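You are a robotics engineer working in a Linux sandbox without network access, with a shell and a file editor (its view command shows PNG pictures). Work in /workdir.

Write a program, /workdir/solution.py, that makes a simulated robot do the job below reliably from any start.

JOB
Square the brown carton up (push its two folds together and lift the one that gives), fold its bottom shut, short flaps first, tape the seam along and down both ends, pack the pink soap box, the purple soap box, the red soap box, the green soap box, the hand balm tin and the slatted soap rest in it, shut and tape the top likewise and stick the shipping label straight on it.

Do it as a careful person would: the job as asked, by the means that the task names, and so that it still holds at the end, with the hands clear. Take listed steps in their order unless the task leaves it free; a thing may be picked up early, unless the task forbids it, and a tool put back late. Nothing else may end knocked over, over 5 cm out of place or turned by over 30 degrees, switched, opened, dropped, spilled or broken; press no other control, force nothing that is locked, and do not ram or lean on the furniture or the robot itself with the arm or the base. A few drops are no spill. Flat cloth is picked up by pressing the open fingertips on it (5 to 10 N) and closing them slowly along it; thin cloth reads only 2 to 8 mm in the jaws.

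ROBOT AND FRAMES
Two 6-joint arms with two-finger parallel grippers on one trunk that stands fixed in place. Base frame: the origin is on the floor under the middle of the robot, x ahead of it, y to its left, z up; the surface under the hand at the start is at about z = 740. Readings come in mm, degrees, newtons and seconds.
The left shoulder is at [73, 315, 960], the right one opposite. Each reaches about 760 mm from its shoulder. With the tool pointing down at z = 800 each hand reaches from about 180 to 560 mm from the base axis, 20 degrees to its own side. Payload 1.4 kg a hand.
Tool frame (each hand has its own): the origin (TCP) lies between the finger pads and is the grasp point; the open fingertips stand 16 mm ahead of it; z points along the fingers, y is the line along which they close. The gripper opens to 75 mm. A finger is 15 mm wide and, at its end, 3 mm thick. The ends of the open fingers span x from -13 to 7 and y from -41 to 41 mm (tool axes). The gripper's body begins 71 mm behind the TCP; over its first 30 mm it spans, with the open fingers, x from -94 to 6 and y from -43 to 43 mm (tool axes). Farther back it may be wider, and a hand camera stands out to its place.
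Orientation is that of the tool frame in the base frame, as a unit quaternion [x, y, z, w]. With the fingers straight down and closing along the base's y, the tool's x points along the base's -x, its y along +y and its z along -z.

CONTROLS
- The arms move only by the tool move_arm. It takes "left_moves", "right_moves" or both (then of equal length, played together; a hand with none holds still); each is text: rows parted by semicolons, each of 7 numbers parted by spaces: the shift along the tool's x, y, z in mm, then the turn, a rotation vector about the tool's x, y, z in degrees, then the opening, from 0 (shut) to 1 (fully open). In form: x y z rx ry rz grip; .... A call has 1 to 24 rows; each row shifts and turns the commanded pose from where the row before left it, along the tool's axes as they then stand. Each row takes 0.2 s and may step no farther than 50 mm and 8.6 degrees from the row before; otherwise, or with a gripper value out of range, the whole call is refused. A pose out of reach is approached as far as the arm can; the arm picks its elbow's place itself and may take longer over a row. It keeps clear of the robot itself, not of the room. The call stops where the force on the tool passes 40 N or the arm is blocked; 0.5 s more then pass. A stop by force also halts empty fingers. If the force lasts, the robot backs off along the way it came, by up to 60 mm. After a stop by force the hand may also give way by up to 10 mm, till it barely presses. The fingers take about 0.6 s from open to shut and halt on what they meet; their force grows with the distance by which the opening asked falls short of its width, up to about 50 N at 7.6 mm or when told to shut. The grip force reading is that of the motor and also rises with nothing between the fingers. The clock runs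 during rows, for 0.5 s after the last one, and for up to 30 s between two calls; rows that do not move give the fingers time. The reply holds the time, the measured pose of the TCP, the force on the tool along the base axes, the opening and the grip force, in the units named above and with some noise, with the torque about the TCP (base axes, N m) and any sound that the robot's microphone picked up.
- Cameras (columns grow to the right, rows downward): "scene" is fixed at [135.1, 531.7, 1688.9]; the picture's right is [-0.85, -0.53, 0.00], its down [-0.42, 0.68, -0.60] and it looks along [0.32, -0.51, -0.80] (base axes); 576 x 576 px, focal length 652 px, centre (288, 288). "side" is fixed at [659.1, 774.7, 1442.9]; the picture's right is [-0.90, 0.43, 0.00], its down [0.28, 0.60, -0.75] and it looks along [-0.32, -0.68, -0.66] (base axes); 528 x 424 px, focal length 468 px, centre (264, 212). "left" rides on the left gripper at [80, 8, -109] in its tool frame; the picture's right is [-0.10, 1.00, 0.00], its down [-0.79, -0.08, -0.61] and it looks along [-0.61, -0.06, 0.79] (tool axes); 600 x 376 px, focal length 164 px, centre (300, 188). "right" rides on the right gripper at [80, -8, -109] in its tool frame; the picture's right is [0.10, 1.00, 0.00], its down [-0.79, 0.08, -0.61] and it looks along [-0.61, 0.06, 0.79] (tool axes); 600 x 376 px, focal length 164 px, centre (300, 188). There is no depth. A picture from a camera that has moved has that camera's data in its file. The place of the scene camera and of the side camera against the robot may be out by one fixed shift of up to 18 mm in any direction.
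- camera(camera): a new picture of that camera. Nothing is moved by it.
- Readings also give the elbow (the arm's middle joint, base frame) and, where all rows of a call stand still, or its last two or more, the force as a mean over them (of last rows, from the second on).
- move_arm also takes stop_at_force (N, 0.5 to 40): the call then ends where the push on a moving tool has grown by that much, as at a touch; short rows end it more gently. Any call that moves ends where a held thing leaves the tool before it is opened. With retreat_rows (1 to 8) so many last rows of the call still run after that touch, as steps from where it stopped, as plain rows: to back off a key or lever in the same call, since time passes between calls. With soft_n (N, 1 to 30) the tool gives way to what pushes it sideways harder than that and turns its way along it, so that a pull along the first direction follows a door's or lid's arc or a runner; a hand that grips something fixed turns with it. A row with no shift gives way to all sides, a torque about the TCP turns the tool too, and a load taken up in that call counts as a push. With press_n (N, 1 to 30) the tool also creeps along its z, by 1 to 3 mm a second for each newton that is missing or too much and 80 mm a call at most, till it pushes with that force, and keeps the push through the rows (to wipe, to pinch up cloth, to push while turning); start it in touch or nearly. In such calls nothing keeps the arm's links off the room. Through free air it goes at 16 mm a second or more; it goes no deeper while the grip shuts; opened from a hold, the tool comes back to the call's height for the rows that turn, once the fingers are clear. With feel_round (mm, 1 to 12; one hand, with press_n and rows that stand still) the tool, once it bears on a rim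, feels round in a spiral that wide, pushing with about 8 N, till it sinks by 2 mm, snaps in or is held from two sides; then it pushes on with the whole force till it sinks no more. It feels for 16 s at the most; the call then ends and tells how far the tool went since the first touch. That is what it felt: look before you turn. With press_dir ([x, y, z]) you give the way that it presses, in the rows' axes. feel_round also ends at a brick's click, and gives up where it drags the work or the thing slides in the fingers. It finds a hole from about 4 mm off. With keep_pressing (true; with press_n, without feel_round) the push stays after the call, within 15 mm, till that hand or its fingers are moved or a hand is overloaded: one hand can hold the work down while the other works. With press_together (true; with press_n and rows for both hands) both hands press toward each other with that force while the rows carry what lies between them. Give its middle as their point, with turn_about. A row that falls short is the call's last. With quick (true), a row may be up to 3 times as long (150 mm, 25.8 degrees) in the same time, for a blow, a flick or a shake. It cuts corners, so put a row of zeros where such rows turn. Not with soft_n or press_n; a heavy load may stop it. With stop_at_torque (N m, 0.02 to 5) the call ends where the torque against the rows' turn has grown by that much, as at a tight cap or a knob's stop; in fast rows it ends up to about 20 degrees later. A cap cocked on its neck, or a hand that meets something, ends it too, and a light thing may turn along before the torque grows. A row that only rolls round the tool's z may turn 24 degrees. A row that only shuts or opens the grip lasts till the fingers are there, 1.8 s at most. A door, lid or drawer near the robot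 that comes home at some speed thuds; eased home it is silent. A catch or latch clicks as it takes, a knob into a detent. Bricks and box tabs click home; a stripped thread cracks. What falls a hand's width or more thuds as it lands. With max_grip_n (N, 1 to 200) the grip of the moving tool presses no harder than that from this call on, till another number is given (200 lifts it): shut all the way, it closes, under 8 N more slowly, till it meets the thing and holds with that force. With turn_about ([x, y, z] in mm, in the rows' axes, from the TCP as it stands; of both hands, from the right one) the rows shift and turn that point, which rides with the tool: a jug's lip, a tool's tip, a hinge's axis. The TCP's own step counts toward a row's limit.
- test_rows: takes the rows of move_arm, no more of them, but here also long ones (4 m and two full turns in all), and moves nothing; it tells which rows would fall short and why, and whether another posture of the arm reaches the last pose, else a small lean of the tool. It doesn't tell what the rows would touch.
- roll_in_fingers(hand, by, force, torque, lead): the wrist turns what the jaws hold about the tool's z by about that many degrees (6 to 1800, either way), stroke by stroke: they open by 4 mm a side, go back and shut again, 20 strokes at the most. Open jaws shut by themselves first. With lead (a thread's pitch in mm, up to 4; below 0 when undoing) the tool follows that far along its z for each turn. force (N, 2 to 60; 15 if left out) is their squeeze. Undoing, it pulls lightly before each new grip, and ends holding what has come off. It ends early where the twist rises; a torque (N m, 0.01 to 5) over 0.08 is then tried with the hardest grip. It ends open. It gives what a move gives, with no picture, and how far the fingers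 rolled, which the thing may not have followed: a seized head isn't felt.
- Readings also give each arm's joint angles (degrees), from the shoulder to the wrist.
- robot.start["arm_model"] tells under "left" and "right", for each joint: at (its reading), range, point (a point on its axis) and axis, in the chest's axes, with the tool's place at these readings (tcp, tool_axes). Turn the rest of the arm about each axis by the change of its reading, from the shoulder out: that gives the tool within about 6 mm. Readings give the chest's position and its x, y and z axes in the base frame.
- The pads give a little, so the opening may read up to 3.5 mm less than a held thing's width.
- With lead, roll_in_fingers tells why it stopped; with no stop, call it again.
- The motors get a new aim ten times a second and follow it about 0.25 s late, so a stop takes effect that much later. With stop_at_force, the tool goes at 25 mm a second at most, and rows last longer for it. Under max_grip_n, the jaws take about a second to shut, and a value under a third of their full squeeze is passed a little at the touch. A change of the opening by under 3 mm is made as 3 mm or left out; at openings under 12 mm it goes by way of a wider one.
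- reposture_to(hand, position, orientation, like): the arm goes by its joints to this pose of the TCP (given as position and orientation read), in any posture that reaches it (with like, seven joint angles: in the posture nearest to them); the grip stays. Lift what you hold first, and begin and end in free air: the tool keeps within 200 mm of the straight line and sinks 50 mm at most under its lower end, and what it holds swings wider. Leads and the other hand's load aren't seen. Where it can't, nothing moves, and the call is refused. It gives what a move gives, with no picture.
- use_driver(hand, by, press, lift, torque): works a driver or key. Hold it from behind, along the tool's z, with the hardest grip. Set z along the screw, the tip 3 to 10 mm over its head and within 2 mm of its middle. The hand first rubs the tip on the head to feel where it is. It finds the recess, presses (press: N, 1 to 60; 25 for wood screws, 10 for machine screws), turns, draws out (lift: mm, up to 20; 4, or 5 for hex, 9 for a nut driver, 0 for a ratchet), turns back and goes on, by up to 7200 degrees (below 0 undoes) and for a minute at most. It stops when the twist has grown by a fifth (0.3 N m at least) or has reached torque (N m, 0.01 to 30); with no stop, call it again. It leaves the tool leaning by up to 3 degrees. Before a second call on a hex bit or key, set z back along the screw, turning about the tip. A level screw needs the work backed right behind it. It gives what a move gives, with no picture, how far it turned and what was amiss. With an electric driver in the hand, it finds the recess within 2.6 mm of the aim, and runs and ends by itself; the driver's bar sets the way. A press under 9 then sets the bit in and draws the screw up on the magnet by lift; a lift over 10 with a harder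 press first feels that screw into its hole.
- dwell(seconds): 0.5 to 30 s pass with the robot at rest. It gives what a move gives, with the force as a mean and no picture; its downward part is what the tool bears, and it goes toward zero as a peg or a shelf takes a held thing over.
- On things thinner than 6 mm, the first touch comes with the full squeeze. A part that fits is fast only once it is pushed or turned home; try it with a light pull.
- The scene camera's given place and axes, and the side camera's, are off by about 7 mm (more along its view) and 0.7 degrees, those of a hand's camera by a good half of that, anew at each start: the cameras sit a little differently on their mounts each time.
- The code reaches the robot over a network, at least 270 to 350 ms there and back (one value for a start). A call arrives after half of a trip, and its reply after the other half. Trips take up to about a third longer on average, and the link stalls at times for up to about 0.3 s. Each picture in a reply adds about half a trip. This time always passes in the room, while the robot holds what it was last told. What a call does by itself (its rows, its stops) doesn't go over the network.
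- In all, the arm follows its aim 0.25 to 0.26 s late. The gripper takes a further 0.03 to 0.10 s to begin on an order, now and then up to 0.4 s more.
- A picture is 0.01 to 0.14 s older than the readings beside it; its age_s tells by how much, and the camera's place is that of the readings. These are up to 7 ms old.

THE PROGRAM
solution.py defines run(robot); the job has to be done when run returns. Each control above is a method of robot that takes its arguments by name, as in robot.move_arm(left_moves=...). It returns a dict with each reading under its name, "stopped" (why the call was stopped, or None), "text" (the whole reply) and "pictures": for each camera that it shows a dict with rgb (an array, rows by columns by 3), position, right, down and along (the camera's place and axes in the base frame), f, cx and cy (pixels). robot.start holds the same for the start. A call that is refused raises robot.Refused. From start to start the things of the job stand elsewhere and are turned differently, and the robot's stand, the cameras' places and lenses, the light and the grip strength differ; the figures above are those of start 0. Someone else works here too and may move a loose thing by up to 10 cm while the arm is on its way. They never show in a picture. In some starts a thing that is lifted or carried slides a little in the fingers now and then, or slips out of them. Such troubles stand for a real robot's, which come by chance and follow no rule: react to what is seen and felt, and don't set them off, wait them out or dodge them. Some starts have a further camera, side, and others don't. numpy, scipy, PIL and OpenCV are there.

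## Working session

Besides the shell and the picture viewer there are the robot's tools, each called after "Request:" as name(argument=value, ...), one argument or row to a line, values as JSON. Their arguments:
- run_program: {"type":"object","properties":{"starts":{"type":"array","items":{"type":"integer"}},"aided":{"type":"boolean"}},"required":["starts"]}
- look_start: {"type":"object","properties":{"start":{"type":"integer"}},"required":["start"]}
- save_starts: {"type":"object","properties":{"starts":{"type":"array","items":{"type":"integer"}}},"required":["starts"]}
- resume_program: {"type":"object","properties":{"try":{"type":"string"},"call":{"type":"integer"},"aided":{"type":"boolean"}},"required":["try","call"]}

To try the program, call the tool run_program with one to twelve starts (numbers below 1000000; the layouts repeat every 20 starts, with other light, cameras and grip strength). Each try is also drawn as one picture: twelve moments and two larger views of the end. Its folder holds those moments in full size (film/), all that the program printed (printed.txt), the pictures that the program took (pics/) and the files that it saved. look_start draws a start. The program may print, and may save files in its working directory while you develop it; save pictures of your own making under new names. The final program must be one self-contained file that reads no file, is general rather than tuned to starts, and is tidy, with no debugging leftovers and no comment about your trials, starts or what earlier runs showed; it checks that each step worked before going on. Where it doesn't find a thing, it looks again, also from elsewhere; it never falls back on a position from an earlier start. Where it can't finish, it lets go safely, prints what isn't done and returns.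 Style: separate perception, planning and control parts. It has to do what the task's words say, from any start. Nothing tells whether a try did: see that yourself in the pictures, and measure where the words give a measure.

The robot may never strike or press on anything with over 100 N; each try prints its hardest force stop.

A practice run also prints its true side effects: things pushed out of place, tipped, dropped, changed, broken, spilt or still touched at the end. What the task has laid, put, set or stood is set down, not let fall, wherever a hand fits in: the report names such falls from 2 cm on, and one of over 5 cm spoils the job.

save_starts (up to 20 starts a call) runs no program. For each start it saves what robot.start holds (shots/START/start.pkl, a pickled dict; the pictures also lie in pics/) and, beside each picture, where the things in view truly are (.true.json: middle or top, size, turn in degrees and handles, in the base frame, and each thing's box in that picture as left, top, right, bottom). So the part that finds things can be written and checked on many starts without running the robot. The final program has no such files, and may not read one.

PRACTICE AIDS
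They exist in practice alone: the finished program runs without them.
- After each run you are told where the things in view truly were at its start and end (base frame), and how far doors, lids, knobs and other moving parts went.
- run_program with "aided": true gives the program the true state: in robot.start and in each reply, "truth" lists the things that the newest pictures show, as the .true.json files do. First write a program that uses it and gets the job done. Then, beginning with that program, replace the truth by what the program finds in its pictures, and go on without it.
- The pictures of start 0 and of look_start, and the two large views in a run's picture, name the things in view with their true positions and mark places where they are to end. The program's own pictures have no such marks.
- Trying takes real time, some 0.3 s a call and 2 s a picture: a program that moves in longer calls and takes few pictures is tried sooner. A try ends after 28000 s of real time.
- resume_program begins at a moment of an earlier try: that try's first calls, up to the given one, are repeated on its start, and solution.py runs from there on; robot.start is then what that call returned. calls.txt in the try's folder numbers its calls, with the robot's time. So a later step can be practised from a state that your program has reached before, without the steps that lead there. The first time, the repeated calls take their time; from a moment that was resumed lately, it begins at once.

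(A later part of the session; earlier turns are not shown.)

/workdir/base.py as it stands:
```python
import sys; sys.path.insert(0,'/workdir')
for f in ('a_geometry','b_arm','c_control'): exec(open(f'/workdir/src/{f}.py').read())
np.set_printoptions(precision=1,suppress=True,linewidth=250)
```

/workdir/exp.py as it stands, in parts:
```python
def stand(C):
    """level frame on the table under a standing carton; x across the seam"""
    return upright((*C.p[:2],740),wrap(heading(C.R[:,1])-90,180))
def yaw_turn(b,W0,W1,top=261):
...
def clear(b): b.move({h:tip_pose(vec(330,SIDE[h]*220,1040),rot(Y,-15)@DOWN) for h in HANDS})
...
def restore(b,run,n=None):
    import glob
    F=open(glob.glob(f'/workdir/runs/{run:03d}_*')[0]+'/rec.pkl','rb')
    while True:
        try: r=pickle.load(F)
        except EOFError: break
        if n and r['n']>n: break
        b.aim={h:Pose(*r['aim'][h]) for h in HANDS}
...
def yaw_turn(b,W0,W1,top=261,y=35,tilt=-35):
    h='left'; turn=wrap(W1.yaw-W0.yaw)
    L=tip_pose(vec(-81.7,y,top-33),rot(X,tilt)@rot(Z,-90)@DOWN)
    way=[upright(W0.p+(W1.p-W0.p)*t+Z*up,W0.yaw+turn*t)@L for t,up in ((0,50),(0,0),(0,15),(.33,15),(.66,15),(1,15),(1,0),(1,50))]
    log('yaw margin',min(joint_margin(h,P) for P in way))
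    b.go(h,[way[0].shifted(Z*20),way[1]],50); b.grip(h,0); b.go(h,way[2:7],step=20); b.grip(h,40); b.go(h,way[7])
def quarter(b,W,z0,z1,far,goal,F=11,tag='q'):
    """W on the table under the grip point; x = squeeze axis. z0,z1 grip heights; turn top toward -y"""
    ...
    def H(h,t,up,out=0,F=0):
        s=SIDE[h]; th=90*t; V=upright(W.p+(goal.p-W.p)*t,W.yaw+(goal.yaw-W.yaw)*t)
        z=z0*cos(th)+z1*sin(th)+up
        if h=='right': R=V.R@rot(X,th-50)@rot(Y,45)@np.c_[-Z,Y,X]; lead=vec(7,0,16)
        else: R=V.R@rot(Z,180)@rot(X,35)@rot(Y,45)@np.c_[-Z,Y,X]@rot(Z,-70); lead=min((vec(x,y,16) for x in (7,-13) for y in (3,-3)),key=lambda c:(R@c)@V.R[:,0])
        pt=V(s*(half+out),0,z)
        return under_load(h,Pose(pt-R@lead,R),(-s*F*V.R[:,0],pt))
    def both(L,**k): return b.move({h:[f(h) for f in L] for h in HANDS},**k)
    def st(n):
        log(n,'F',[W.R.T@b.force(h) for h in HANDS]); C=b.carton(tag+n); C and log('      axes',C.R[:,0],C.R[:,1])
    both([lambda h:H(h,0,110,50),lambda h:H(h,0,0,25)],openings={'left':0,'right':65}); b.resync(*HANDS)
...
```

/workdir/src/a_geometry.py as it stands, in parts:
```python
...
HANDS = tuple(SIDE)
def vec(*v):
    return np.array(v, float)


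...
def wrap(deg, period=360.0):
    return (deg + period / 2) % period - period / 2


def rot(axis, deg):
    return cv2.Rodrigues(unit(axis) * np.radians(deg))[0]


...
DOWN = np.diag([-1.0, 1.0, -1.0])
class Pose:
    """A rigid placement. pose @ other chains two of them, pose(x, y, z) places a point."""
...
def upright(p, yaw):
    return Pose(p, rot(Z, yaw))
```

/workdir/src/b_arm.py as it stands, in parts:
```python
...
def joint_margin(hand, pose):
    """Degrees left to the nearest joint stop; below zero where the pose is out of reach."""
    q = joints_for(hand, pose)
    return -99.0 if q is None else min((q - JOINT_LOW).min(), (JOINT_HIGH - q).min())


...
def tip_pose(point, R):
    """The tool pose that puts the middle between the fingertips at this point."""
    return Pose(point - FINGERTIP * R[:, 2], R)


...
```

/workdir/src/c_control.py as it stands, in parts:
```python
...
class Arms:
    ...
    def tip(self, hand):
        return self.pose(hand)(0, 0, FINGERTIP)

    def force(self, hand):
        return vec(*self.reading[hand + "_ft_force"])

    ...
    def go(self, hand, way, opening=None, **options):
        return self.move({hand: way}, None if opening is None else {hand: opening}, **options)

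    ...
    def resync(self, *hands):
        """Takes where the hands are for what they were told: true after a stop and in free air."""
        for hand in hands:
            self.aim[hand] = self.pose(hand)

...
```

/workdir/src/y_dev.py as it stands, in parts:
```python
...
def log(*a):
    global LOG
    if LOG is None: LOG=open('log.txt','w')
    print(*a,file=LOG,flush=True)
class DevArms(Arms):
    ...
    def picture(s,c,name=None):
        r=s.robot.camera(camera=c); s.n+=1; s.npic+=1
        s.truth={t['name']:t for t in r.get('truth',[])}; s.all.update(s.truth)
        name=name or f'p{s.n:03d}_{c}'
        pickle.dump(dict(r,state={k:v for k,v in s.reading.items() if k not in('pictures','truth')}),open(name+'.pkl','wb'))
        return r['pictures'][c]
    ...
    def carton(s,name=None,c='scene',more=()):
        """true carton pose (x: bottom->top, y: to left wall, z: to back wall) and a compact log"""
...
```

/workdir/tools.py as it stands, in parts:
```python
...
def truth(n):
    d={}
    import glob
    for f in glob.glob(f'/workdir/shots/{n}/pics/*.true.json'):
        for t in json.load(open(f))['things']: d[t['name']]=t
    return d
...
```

Request:
resume_program(
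  try="043_start3",
  call=197,
  aided=true,
)

```text
start 3: the program ran to its end; ended at 365 s after 26 calls; force stops 0; side effects: none; picture: runs/047_start3/film.png
truly, at the start (base frame, mm): pink soap box middle [342.0, 325.0, 766.0], turned -79.0 degrees; brown carton inside top [344.0, 58.0, 823.0], turned -88.0 degrees; purple soap box middle [355.0, 236.0, 766.0], turned -81.0 degrees; red soap box middle [454.0, 340.0, 766.0], turned -83.0 degrees; green soap box middle [467.0, 251.0, 766.0], turned -85.0 degrees; hand balm tin middle [553.0, 356.0, 763.0], turned -82.0 degrees; slatted soap rest middle [581.0, 267.0, 760.0], turned 8.0 degrees; shipping label middle [521.0, -464.0, 826.0], turned -95.0 degrees; brown carton back bottom flap middle [302.0, -103.0, 751.0], turned to 0.0 degrees (shut 90.0, open 0.0); brown carton back wall middle [394.0, -100.0, 751.0], turned to 178.0 degrees (shut 90.0, open 0.0); brown carton front bottom flap middle [297.0, 57.0, 742.0], turned to 0.0 degrees (shut 90.0, open 0.0); brown carton left bottom flap middle [300.0, 87.0, 748.0], turned to 0.0 degrees (shut 90.0, open 0.0); brown carton right wall middle [395.0, -130.0, 745.0], turned to 2.0 degrees (shut 90.0, open 0.0); order board middle [460.0, 296.0, 745.0], turned -82.0 degrees; brown carton left wall middle [388.0, 90.0, 748.0], turned to 2.0 degrees (shut 90.0, open 0.0); brown carton back top flap middle [485.0, -97.0, 751.0], turned to 0.0 degrees (shut 90.0, open 0.0)
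truly, at the end (base frame, mm): brown carton middle [343.0, -69.0, 871.0], turned -5.0 degrees; pink soap box middle [342.0, 325.0, 766.0], turned -79.0 degrees; brown carton inside top [350.0, 13.0, 916.0], turned -5.0 degrees; purple soap box middle [355.0, 236.0, 766.0], turned -81.0 degrees; red soap box middle [454.0, 340.0, 766.0], turned -83.0 degrees; green soap box middle [467.0, 251.0, 766.0], turned -85.0 degrees; hand balm tin middle [553.0, 356.0, 763.0], turned -82.0 degrees; slatted soap rest middle [581.0, 267.0, 760.0], turned 8.0 degrees; shipping label middle [521.0, -464.0, 826.0], turned -95.0 degrees; brown carton back wall middle [362.0, 94.0, 871.0], turned to 91.7 degrees (shut 90.0, open 0.0); brown carton front bottom flap middle [347.0, -28.0, 922.0], turned to 90.2 degrees (shut 90.0, open 0.0); brown carton back bottom flap middle [358.0, 54.0, 922.0], turned to 90.3 degrees (shut 90.0, open 0.0); brown carton right bottom flap middle [423.0, 8.0, 918.0], turned to 90.0 degrees (shut 90.0, open 0.0); brown carton right wall middle [464.0, 4.0, 871.0], turned to 88.3 degrees (shut 90.0, open 0.0); brown carton back top flap middle [361.0, 93.0, 780.0], turned to 1.3 degrees (shut 90.0, open 0.0); brown carton front top flap middle [343.0, -68.0, 780.0], turned to 0.9 degrees (shut 90.0, open 0.0)
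truly, parts that move: brown carton back bottom flap turns from 90 (shut) to 0 (open) degrees: 0 at the start, 0 to 90.3 on the way, 90.3 at the end; brown carton back wall turns from 90 (shut) to 0 (open) degrees: 178 at the start, 91.7 to 178 on the way, 91.7 at the end; brown carton front bottom flap turns from 90 (shut) to 0 (open) degrees: 0 at the start, 0 to 90.3 on the way, 90.2 at the end; brown carton left bottom flap turns from 90 (shut) to 0 (open) degrees: 0 at the start, 0 to 90.2 on the way, 90 at the end; brown carton right wall turns from 90 (shut) to 0 (open) degrees: 2 at the start, 2 to 88.3 on the way, 88.3 at the end; brown carton left wall turns from 90 (shut) to 0 (open) degrees: 2 at the start, 2 to 88.3 on the way, 88.2 at the end; brown carton back top flap turns from 90 (shut) to 0 (open) degrees: 0 at the start, -1.2 to 8.3 on the way, 1.3 at the end; brown carton right bottom flap turns from 90 (shut) to 0 (open) degrees: 90.1 at the start, 90 to 90.1 on the way, 90 at the end
```

```bash
cd /workdir; ./lg;  ./sh q0 q1 q2 q3 q4 q5 c=3 s=0.9 box=60,0,460,420
```

```text
/workdir/runs/047_start3
 TEXT[2] ['heard: snap']
 gun {'centre': [379.0, -375.0, 780.0], 'yaw': -85.0, 'tilt': 0, 'handles': [[353.0, -284.0, 780.0]]}
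 [12] carton a p=[417.4 -35.1 871.4] yaw=70.1 th=90 roll=-0 res=1 BBF=90 FBF=90 LBF=90 LW=88
0 F [array([13.4, -0.3, 3.8]), array([-13.1, 0.8, 1. ])]
 [15] carton q0 p=[427.3 -29.1 873.7] yaw=63.1 th=92 roll=0 res=1 BBF=90 FBF=90 LBF=90 LW=88
 axes [-0. -0. -1.] [-0.9 0.5 0. ]
1 F [array([10.6, -1.1, -3. ]), array([-10.4, 2.2, -2.1])]
 [17] carton q1 p=[426.6 -26.3 887.1] yaw=64.8 th=96 roll=-2 res=1 BBF=90 BTF=-1 FBF=90 LBF=90 LW=88
 axes [-0. -0.1 -1. ] [-0.9 0.4 -0. ]
2 F [array([10.9, -2.5, -2.3]), array([-12.1, 3.3, -0.7])]
 [19] carton q2 p=[428.3 -14.5 923.1] yaw=65.4 th=101 roll=40 res=2 BBF=90 BTF=-1 FBF=90 LBF=90 LW=88
 axes [-0.7 0.1 -0.8] [-0.7 0.3 0.6]
3 F [array([13.2, 0.8, 2.8]), array([-14.7, -0.1, 6.1])]
 [21] carton q3 p=[422.1 4.8 909.4] yaw=76.6 th=92 roll=29 res=2 BBF=90 BTF=6 FBF=90 LBF=90 RBF=90
 axes [-0.5 0.1 -0.9] [-0.8 0.2 0.5]
4 F [array([13. , 3.7, 9.2]), array([-15.1, -2.9, 5.4])]
 [23] carton q4 p=[415.6 5.4 905. ] yaw=79.2 th=90 roll=26 res=2 BBF=90 BTF=8 FBF=90 LBF=90 RBF=90
 axes [-0.4 0.1 -0.9] [-0.9 0.2 0.4]
5 F [array([-0.8, 1.2, -1.8]), array([ 0.1, -0.2, -1.8])]
 [26] carton q5 p=[352.6 13.2 871.3] yaw=84.0 th=90 roll=0 res=3 BBF=90 BTF=1 FBF=90 RBF=90
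 axes [-0. -0. -1.] [-1. 0.1 0. ]
```

View /workdir/tmp/a.png

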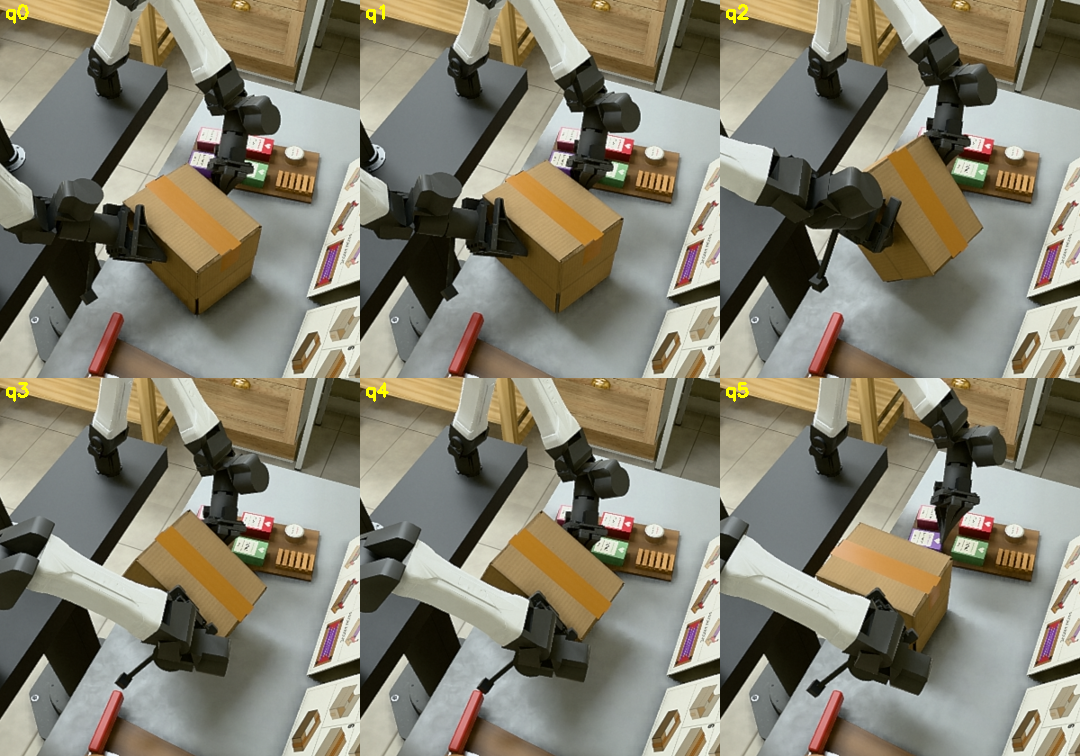

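```bash
cd /workdir
python3 - <<'E'
s=open('lib1.py').read()
i=s.index("    def st(n):\n        log(n,'F',[W.R.T@b.force(h)")
s=s[:i]+'''    def st(n,t,up):
        log(n,'F',*[W.R.T@b.force(h) for h in HANDS],'err',*[W.R.T@(b.tip(h)-H(h,t,up)(0,0,16)) for h in HANDS]); C=b.carton(tag+n); C and log('      axes',C.R[:,0]*10,C.R[:,1]*10)
    both([lambda h:H(h,0,110,50),lambda h:H(h,0,0,25)],openings={'left':0,'right':65}); b.resync(*HANDS)
    both([lambda h:H(h,0,0),lambda h:H(h,0,0,0,F)],step=10); st('0',0,0)
    both([lambda h:H(h,0,25,0,F)],step=7); st('1',0,25)
    up=lambda t:np.interp(t,(0,.2,.8,1),(25,40,40,25))
    both([(lambda h,t=t:H(h,t,up(t),0,F)) for t in np.linspace(0,.5,7)[1:]],step=20); st('2',.5,40)
    both([(lambda h,t=t:H(h,t,up(t),0,F)) for t in np.linspace(.5,1,7)[1:]],step=20); st('3',1,25)
    both([lambda h:H(h,1,0,0,F)],step=7); st('4',1,0)
    both([lambda h:H(h,1,0,3),lambda h:H(h,1,0,25)],step=10); both([lambda h:H(h,1,60,50)]); st('5',1,60)
'''
open('lib1.py','w').write(s)
E
cat > exp0.py <<'E'
def run(robot):
    b=DevArms(robot); b.verbose=False
    W=upright((417.4,-35,740),70.1); W1=upright((400,0,740),75)
    quarter(b,W,125,113.4,0,W1,F=8)
E
cat lib1.py exp0.py > exp.py; ./mk; python3 dry.py 47 12 | grep -v '^. F'
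```

```text
min arm gap (124, 349.3) min joint margin (7, 344.9) time 355.3
```

Request:
resume_program(
  try="047_start3",
  call=209,
  aided=true,
)

```text
start 3: the program ran to its end; ended at 366 s after 14 calls; force stops 0; side effects: none; picture: runs/048_start3/film.png
truly, at the start (base frame, mm): pink soap box middle [342.0, 325.0, 766.0], turned -79.0 degrees; brown carton inside top [344.0, 58.0, 823.0], turned -88.0 degrees; purple soap box middle [355.0, 236.0, 766.0], turned -81.0 degrees; red soap box middle [454.0, 340.0, 766.0], turned -83.0 degrees; green soap box middle [467.0, 251.0, 766.0], turned -85.0 degrees; hand balm tin middle [553.0, 356.0, 763.0], turned -82.0 degrees; slatted soap rest middle [581.0, 267.0, 760.0], turned 8.0 degrees; shipping label middle [521.0, -464.0, 826.0], turned -95.0 degrees; brown carton back bottom flap middle [302.0, -103.0, 751.0], turned to 0.0 degrees (shut 90.0, open 0.0); brown carton back wall middle [394.0, -100.0, 751.0], turned to 178.0 degrees (shut 90.0, open 0.0); brown carton front bottom flap middle [297.0, 57.0, 742.0], turned to 0.0 degrees (shut 90.0, open 0.0); brown carton left bottom flap middle [300.0, 87.0, 748.0], turned to 0.0 degrees (shut 90.0, open 0.0); brown carton right wall middle [395.0, -130.0, 745.0], turned to 2.0 degrees (shut 90.0, open 0.0); order board middle [460.0, 296.0, 745.0], turned -82.0 degrees; brown carton left wall middle [388.0, 90.0, 748.0], turned to 2.0 degrees (shut 90.0, open 0.0); brown carton back top flap middle [485.0, -97.0, 751.0], turned to 0.0 degrees (shut 90.0, open 0.0)
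truly, at the end (base frame, mm): brown carton middle [362.0, -63.0, 853.0], turned 77.0 degrees; pink soap box middle [342.0, 325.0, 766.0], turned -79.0 degrees; brown carton inside top [424.0, 7.0, 856.0], turned 77.0 degrees; purple soap box middle [355.0, 236.0, 766.0], turned -81.0 degrees; red soap box middle [454.0, 340.0, 766.0], turned -83.0 degrees; green soap box middle [467.0, 251.0, 766.0], turned -85.0 degrees; hand balm tin middle [553.0, 356.0, 763.0], turned -82.0 degrees; slatted soap rest middle [581.0, 267.0, 760.0], turned 8.0 degrees; shipping label middle [521.0, -464.0, 826.0], turned -95.0 degrees; brown carton back wall middle [400.0, 97.0, 854.0], turned to 91.7 degrees (shut 90.0, open 0.0); brown carton back bottom flap middle [439.0, 45.0, 852.0], turned to 90.3 degrees (shut 90.0, open 0.0); brown carton back top flap middle [310.0, 116.0, 854.0], turned to 1.4 degrees (shut 90.0, open 0.0); brown carton front bottom flap middle [421.0, -35.0, 855.0], turned to 90.2 degrees (shut 90.0, open 0.0); brown carton left bottom flap middle [426.0, 3.0, 925.0], turned to 90.0 degrees (shut 90.0, open 0.0); brown carton left wall middle [380.0, 14.0, 965.0], turned to 88.3 degrees (shut 90.0, open 0.0); brown carton front top flap middle [273.0, -41.0, 853.0], turned to 0.8 degrees (shut 90.0, open 0.0)
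truly, parts that move: brown carton back bottom flap turns from 90 (shut) to 0 (open) degrees: 0 at the start, 0 to 90.3 on the way, 90.3 at the end; brown carton back wall turns from 90 (shut) to 0 (open) degrees: 178 at the start, 91.7 to 178 on the way, 91.7 at the end; brown carton front bottom flap turns from 90 (shut) to 0 (open) degrees: 0 at the start, 0 to 90.3 on the way, 90.2 at the end; brown carton left bottom flap turns from 90 (shut) to 0 (open) degrees: 0 at the start, 0 to 90.2 on the way, 90 at the end; brown carton right wall turns from 90 (shut) to 0 (open) degrees: 2 at the start, 2 to 2 on the way, 2 at the end; brown carton left wall turns from 90 (shut) to 0 (open) degrees: 2 at the start, 2 to 88.3 on the way, 88.3 at the end; brown carton back top flap turns from 90 (shut) to 0 (open) degrees: 0 at the start, -1 to 1.7 on the way, 1.4 at the end; brown carton right bottom flap turns from 90 (shut) to 0 (open) degrees: 90.1 at the start, 90 to 90.1 on the way, 90 at the end
```

```bash
cd /workdir; ./lg
```

```text
/workdir/runs/048_start3
0 F [ 9. -1. 2.5] [-10.5 3.1 2.2] err [-0.4 -3.2 -1.7] [ 3.2 1.2 -0.8]
 [3] carton q0 p=[427.3 -30.1 872.8] yaw=63.2 th=91 roll=-0 res=1 BBF=90 FBF=90 LBF=90 LW=88
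 axes [ -0. -0.1 -10. ] [-8.9 4.5 -0. ]
1 F [ 7.7 -1.6 -4. ] [-7.4 0.2 -1.2] err [ 0.7 -1.2 -8.7] [7.4 1.3 1.8]
 [5] carton q1 p=[427.3 -26.4 897.9] yaw=65.2 th=96 roll=-3 res=1 BBF=90 BTF=-1 FBF=90 LBF=90 LW=88
 axes [ 0.1 -1.3 -9.9] [-9.1 4.2 -0.6]
2 F [ 7.8 -2. -1.6] [-7. -2. 0.6] err [-0.9 2.1 -7.4] [5.5 0.8 0.3]
 [7] carton q2 p=[428.7 -14.6 949. ] yaw=65.4 th=102 roll=39 res=2 BBF=90 BTF=-1 FBF=90 LBF=90 LW=88
 axes [-6.4 0.7 -7.6] [-7.1 3.2 6.2]
3 F [7.6 2.1 0.2] [-7.6 -1.4 2.5] err [-0. 4.3 -6.7] [ 4.3 -1.6 2.5]
 [9] carton q3 p=[405.9 6.9 876.7] yaw=50.4 th=115 roll=78 res=1 BBF=90 BTF=2 FBF=90 LBF=90 LW=88
 axes [-9.6 2.3 -1.8] [-1.6 1.3 9.8]
4 F [7.1 2. 1.2] [-8.2 -3.2 3.3] err [-0.6 2.7 -5.2] [ 4.8 -1.2 5. ]
 [11] carton q4 p=[391.2 10.5 863.5] yaw=13.5 th=155 roll=84 res=2 BBF=90 BTF=1 FBF=90 LBF=90 LW=88
 axes [-9.8 2.1 -0.4] [-0.2 1. 9.9]
5 F [-1.3 0.5 -0.9] [-0.4 0.5 -1.1] err [48. 5.2 -5.4] [-50. -2.8 -2.9]
 [14] carton q5 p=[380.9 16.6 853.5] yaw=170.2 th=-3 roll=89 res=1 BBF=90 BTF=1 FBF=90 LBF=90 LW=88
 axes [-9.7 2.3 0. ] [-0. -0.1 10. ]
```

```bash
cd /workdir
cat > exp0.py <<'E'
def run(robot):
    b=DevArms(robot); b.verbose=False; restore(b,48)
    W=upright((380.9,16.6,740),77)@Pose((0,16,0)); W1=upright((400,0,740),75)
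    quarter(b,W,113.4,70,0,W1,F=8); clear(b)
    C=b.carton('a'); W=stand(C) if C else W1
    W=upright(W.p,W.yaw%180)
    yaw_turn(b,W,upright((375,10,740),-3),top=184.5); clear(b); b.carton('b'); 
    b.go('left',tip_pose(vec(400,280,960),rot(Y,-20)@DOWN),75); b.picture('left','l1'); b.picture('scene','s1')
    for k,t in b.all.items():
        if 'carton' not in k: log(k,t)
E
cat lib1.py exp0.py > exp.py; ./mk; python3 dry.py 48 | grep -v '^. F'
```

```text
yaw margin 40.30878183251978
min arm gap (26, 379.2) min joint margin (7, 377.4) time 386.2
```

Request:
resume_program(
  try="048_start3",
  call=223,
  aided=true,
)

```text
start 3: the program ran to its end; ended at 406 s after 26 calls; force stops 0; side effects: none; picture: runs/049_start3/film.png
truly, at the start (base frame, mm): pink soap box middle [342.0, 325.0, 766.0], turned -79.0 degrees; brown carton inside top [344.0, 58.0, 823.0], turned -88.0 degrees; purple soap box middle [355.0, 236.0, 766.0], turned -81.0 degrees; red soap box middle [454.0, 340.0, 766.0], turned -83.0 degrees; green soap box middle [467.0, 251.0, 766.0], turned -85.0 degrees; hand balm tin middle [553.0, 356.0, 763.0], turned -82.0 degrees; slatted soap rest middle [581.0, 267.0, 760.0], turned 8.0 degrees; shipping label middle [521.0, -464.0, 826.0], turned -95.0 degrees; brown carton back bottom flap middle [302.0, -103.0, 751.0], turned to 0.0 degrees (shut 90.0, open 0.0); brown carton back wall middle [394.0, -100.0, 751.0], turned to 178.0 degrees (shut 90.0, open 0.0); brown carton front bottom flap middle [297.0, 57.0, 742.0], turned to 0.0 degrees (shut 90.0, open 0.0); brown carton left bottom flap middle [300.0, 87.0, 748.0], turned to 0.0 degrees (shut 90.0, open 0.0); brown carton right wall middle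 [395.0, -130.0, 745.0], turned to 2.0 degrees (shut 90.0, open 0.0); order board middle [460.0, 296.0, 745.0], turned -82.0 degrees; brown carton left wall middle [388.0, 90.0, 748.0], turned to 2.0 degrees (shut 90.0, open 0.0); brown carton back top flap middle [485.0, -97.0, 751.0], turned to 0.0 degrees (shut 90.0, open 0.0)
truly, at the end (base frame, mm): brown carton middle [294.0, 18.0, 792.0], turned 85.0 degrees; pink soap box middle [342.0, 325.0, 766.0], turned -79.0 degrees; brown carton inside top [376.0, 12.0, 748.0], turned 85.0 degrees; purple soap box middle [355.0, 236.0, 766.0], turned -81.0 degrees; red soap box middle [454.0, 340.0, 766.0], turned -83.0 degrees; green soap box middle [467.0, 251.0, 766.0], turned -85.0 degrees; hand balm tin middle [553.0, 356.0, 763.0], turned -82.0 degrees; slatted soap rest middle [581.0, 267.0, 760.0], turned 8.0 degrees; shipping label middle [521.0, -464.0, 826.0], turned -95.0 degrees; brown carton right top flap middle [385.0, 124.0, 880.0], turned to 1.1 degrees (shut 90.0, open 0.0); brown carton left top flap middle [367.0, -97.0, 880.0], turned to 1.4 degrees (shut 90.0, open 0.0); order board middle [460.0, 296.0, 745.0], turned -82.0 degrees; brown carton right wall middle [385.0, 125.0, 792.0], turned to 88.3 degrees (shut 90.0, open 0.0); brown carton left wall middle [366.0, -98.0, 792.0], turned to 88.3 degrees (shut 90.0, open 0.0); brown carton back top flap middle [457.0, 9.0, 884.0], turned to 1.3 degrees (shut 90.0, open 0.0); brown carton front top flap middle [294.0, 19.0, 884.0], turned to -0.6 degrees (shut 90.0, open 0.0)
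truly, parts that move: brown carton back bottom flap turns from 90 (shut) to 0 (open) degrees: 0 at the start, 0 to 90.3 on the way, 90.2 at the end; brown carton back wall turns from 90 (shut) to 0 (open) degrees: 178 at the start, 91.7 to 178 on the way, 91.7 at the end; brown carton front bottom flap turns from 90 (shut) to 0 (open) degrees: 0 at the start, 0 to 90.3 on the way, 90.2 at the end; brown carton left bottom flap turns from 90 (shut) to 0 (open) degrees: 0 at the start, 0 to 90.1 on the way, 89.9 at the end; brown carton right wall turns from 90 (shut) to 0 (open) degrees: 2 at the start, 2 to 88.3 on the way, 88.3 at the end; brown carton left wall turns from 90 (shut) to 0 (open) degrees: 2 at the start, 2 to 88.3 on the way, 88.3 at the end; brown carton back top flap turns from 90 (shut) to 0 (open) degrees: 0 at the start, -1 to 1.7 on the way, 1.3 at the end; brown carton left top flap turns from 90 (shut) to 0 (open) degrees: -0 at the start, -0 to 1.4 on the way, 1.4 at the end
```

```bash
cd /workdir; ./lg | cut -c1-220; ./sh l1 s1 c=2 s=1
```

```text
/workdir/runs/049_start3
0 F [ 9.1 -2.1 -0.2] [-10.7 2.4 3. ] err [ 3.7 -2.4 -2.9] [10.7 -1.8 13.7]
 [3] carton q0 p=[388.7 25.5 861.6] yaw=-17.2 th=-180 roll=85 res=2 BBF=90 BTF=1 FBF=90 FTF=2 LBF=90 LW=88
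 axes [-9.6 2.9 0. ] [ 0.3 0.9 10. ]
1 F [ 9.8 -2.7 -4.9] [-10.3 0.9 -0.6] err [ 4.4 -0.4 -4.6] [11.3 -1.4 11.9]
 [5] carton q1 p=[386.9 26.5 883.6] yaw=-29.5 th=-168 roll=84 res=2 BBF=90 BTF=1 FBF=90 FTF=2 LBF=90 LW=88
 axes [-9.6 2.9 0.2] [ 0.5 0.8 10. ]
2 F [ 3.9 2.3 -1.7] [-5.1 1.4 -0.7] err [-1.3 4.7 -1.2] [ 6.2 -4.4 7.4]
 [7] carton q2 p=[420.9 7. 870.3] yaw=-96.9 th=-95 roll=53 res=2 BBF=90 BTF=2 FBF=90 FTF=4 LW=88 RTF=1
 axes [-7.8 1.8 6. ] [ 6. -0.7 8. ]
3 F [6.9 0.9 0.6] [-6.4 3.2 1.9] err [-2.6 3.5 -0.4] [ 1.9 -4.7 2.3]
 [9] carton q3 p=[397.9 4. 795. ] yaw=-99.7 th=-92 roll=0 res=2 BBF=90 BTF=2 FBF=90 FTF=6 LTF=1 LW=88 RBF=90
 axes [ 0. 0.3 10. ] [ 9.9 -1.7 0. ]
4 F [7. 2. 0.8] [-9.8 -0.6 5.6] err [-0.8 2.5 0.6] [ 1.9 -4. 4.9]
 [11] carton q4 p=[394.5 7.9 792.3] yaw=-100.7 th=-90 roll=-0 res=1 BBF=90 BTF=1 FBF=90 FTF=4 LBF=90 LW=88 RBF=90
 axes [ 0. -0. 10.] [ 9.8 -1.9 -0. ]
5 F [-1.4 0.9 -1. ] [-0.3 -0.3 -1.5] err [52.7 -0.6 -1.1] [-52.4 1. -1.3]
 [14] carton q5 p=[394.5 8.4 792.4] yaw=-100.7 th=-90 roll=-0 res=2 BBF=90 BTF=1 FBF=90 FTF=1 LTF=1 RTF=1
 axes [ 0. -0. 10.] [ 9.8 -1.8 -0. ]
 [16] carton a p=[394.6 8.6 792.3] yaw=-100.9 th=-90 roll=0 res=1 BTF=1 FTF=1 LTF=1 RTF=1
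yaw margin 39.01930415828109
 [23] carton b p=[375.6 13.2 792.3] yaw=175.6 th=-90 roll=0 res=2 BTF=1 LTF=1 LW=88 RTF=1
pink soap box {'name': 'pink soap box', 'centre': [342.0, 325.0, 766.0], 'size': [54.0, 82.0, 31.0], 'yaw': -79.0, 'tilt': 0, 'foot_top_z': [751.0, 782.0]}
purple soap box {'name': 'purple soap box', 'centre': [355.0, 236.0, 766.0], 'size': [54.0, 82.0, 31.0], 'yaw': -81.0, 'tilt': 0, 'foot_top_z': [751.0, 782.0]}
red soap box {'name': 'red soap box', 'centre': [454.0, 340.0, 766.0], 'size': [54.0, 82.0, 31.0], 'yaw': -83.0, 'tilt': 0, 'foot_top_z': [751.0, 782.0]}
green soap box {'name': 'green soap box', 'centre': [467.0, 251.0, 766.0], 'size': [54.0, 82.0, 31.0], 'yaw': -85.0, 'tilt': 0, 'foot_top_z': [751.0, 782.0]}
hand balm tin {'name': 'hand balm tin', 'centre': [553.0, 356.0, 763.0], 'size': [49.0, 49.0, 24.0], 'yaw': -82.0, 'tilt': 0, 'foot_top_z': [751.0, 775.0]}
slatted soap rest {'name': 'slatted soap rest', 'centre': [581.0, 267.0, 760.0], 'size': [90.0, 52.0, 19.0], 'yaw': 8.0, 'tilt': 0, 'foot_top_z': [751.0, 770.0]}
shipping label {'name': 'shipping label', 'centre': [521.0, -464.0, 826.0], 'size': [76.0, 114.0, 0.0], 'yaw': -95.0, 'tilt': 0, 'foot_top_z': [825.0, 827.0]}
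order board {'name': 'order board', 'centre': [460.0, 296.0, 745.0], 'size': [170.0, 330.0, 11.0], 'yaw': -82.0, 'tilt': 0, 'foot_top_z': [740.0, 751.0]}
red tape gun {'name': 'red tape gun', 'centre': [379.0, -375.0, 780.0], 'size': [307.0, 125.0, 58.0], 'yaw': -85.0, 'tilt': 0, 'foot_top_z': [751.0, 809.0], 'handles': [[353.0, -284.0, 780.0]]}
```

View /workdir/tmp/a.png

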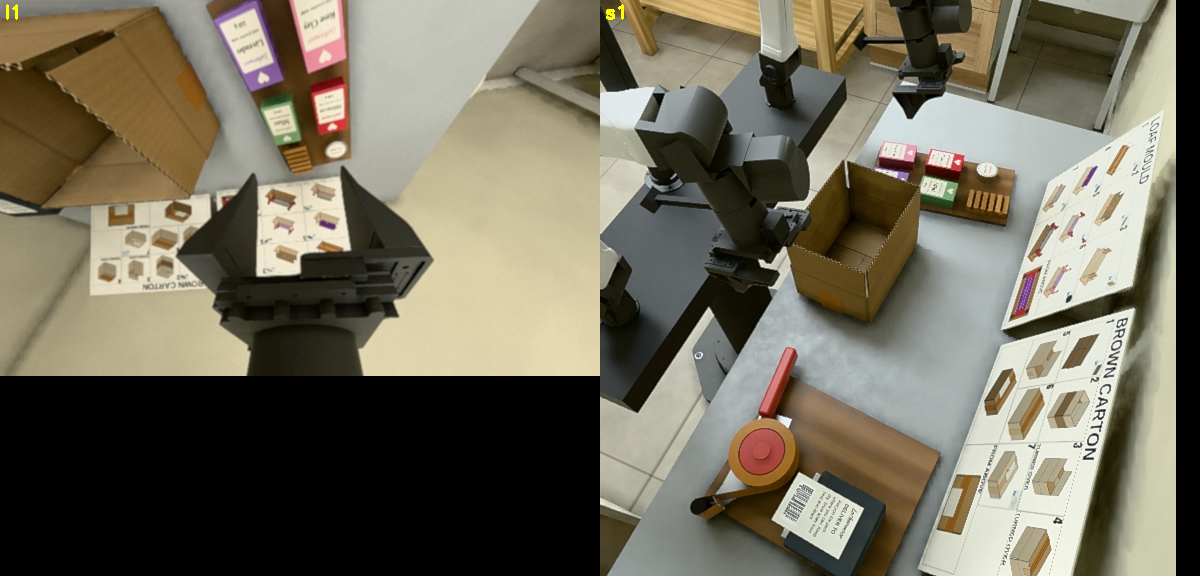

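```bash
cd /workdir
cat > tmp/g9.py <<'E'
exec(open('/workdir/base.py').read()); import tools
names=['pink soap box','purple soap box','red soap box','green soap box','hand balm tin','slatted soap rest']
for n in range(20):
    T=tools.truth(n); row=[]
    for k in names:
        t=T.get(k)
        if not t: row.append('   ?   '); continue
        ax=t['yaw']+(0 if 'rest' in k else 90); c=vec(*t['centre']); o=[]
        for lean in (0,12,25):
            o.append(max(min(joint_margin('left',Pose(c+Z*dz,rot(Z,a)@rot(Y,-lean)@DOWN)) for dz in (10,55)) for a in ((ax,ax+180) if 'tin' not in k else range(-90,91,30))))
        row.append(f"({c[0]:.0f},{c[1]:.0f},{wrap(ax,180):.0f}) "+'/'.join(f'{max(x,-9):.0f}' for x in o))
    print(n,' | '.join(row))
E
python3 tmp/g9.py
```

```text
0 (347,330,7) 44/44/30 | (353,240,5) 43/47/33 | (459,338,3) 29/48/59 | (466,249,1) 28/47/61 | (559,348,4) 17/30/56 | (582,257,4) -9/22/52
1 (390,321,2) 40/55/40 | (389,231,0) 39/55/42 | (503,320,-2) 20/42/64 | (502,230,-4) 19/41/64 | (603,321,-1) -9/-9/48 | (618,229,-1) -9/-9/43
2 (360,291,62) 45/48/42 | (437,245,60) 36/43/47 | (418,388,58) 36/49/55 | (495,342,56) 25/39/52 | (467,475,59) 29/43/65 | (555,441,59) -9/22/44
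3 (342,325,11) 44/42/29 | (355,236,9) 43/47/34 | (454,340,7) 30/49/57 | (467,251,5) 28/47/62 | (553,356,8) 19/31/57 | (581,267,8) -9/22/52
4 (503,585,-69) 8/-9/13 | (418,558,-71) 27/33/38 | (538,478,-73) 13/13/12 | (452,450,-75) 33/34/30 | (570,383,-72) 13/24/53 | (488,340,-72) 31/35/38
5 (402,293,-84) 42/37/30 | (492,297,-86) 31/32/28 | (397,406,-88) 40/45/40 | (487,410,-90) 28/33/37 | (391,506,-87) 35/50/58 | (482,526,-87) 18/29/38
6 (261,390,-12) 37/28/18 | (238,303,-14) 29/18/6 | (370,361,-16) 42/51/38 | (347,274,-18) 44/44/30 | (467,338,-15) 35/48/63 | (459,245,-15) 30/49/59
7 (250,331,12) 33/21/9 | (264,242,10) 36/26/14 | (362,348,8) 42/48/34 | (376,260,6) 41/52/38 | (460,366,9) 35/48/61 | (490,278,9) 25/45/66
8 (335,298,6) 45/40/27 | (339,208,4) 44/45/32 | (448,303,2) 32/50/55 | (452,213,0) 29/48/59 | (548,309,3) 20/34/59 | (568,218,3) -9/26/54
9 (291,333,7) 43/30/17 | (298,243,5) 45/33/21 | (404,341,3) 38/54/44 | (410,251,1) 37/54/46 | (503,350,4) 29/42/65 | (526,260,4) 13/39/62
10 (332,313,6) 45/40/26 | (337,223,4) 44/44/31 | (445,320,2) 32/50/55 | (450,230,0) 30/49/58 | (545,328,3) 21/34/59 | (566,237,3) -9/28/55
11 (396,411,-2) 37/53/47 | (388,321,-4) 40/54/40 | (508,401,-6) 16/39/61 | (500,311,-8) 21/43/64 | (608,394,-5) -9/-9/44 | (616,301,-5) -9/-9/45
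12 (391,263,79) 40/34/27 | (478,241,77) 32/34/29 | (418,372,75) 38/46/52 | (506,351,73) 25/33/41 | (441,470,76) 33/47/65 | (534,463,76) -1/24/39
13 (349,326,12) 44/44/31 | (362,237,10) 42/49/36 | (461,343,8) 29/48/60 | (474,254,6) 27/46/64 | (559,360,9) 17/30/56 | (589,271,9) -9/17/51
14 (346,417,-85) 45/47/41 | (256,414,-87) 36/30/25 | (349,304,-89) 37/30/22 | (259,301,89) 25/24/20 | (354,204,-88) 46/50/42 | (262,186,-88) 37/30/25
15 (498,246,-78) 27/34/40 | (587,260,-80) 8/-9/15 | (480,358,-82) 33/29/24 | (569,372,-84) 11/10/9 | (463,457,-81) 31/44/66 | (551,486,-81) 10/-9/15
16 (281,357,-12) 40/29/18 | (258,270,-14) 34/23/10 | (390,328,-16) 40/55/42 | (367,241,-18) 42/50/36 | (487,304,-15) 33/45/66 | (478,211,-15) 25/46/66
17 (263,332,5) 36/24/11 | (266,242,3) 37/26/14 | (375,336,1) 41/51/37 | (379,246,-1) 40/53/39 | (475,343,2) 33/47/65 | (495,251,2) 23/44/66
18 (394,388,-3) 38/54/45 | (384,299,-5) 40/53/39 | (506,375,-7) 18/40/62 | (496,286,-9) 22/43/65 | (606,366,-6) -9/-9/46 | (611,273,-6) -9/-9/46
19 (371,317,11) 42/50/36 | (383,228,9) 40/55/42 | (483,332,7) 25/45/66 | (495,243,5) 22/43/64 | (582,347,8) 7/21/52 | (610,258,8) -9/-9/45
```

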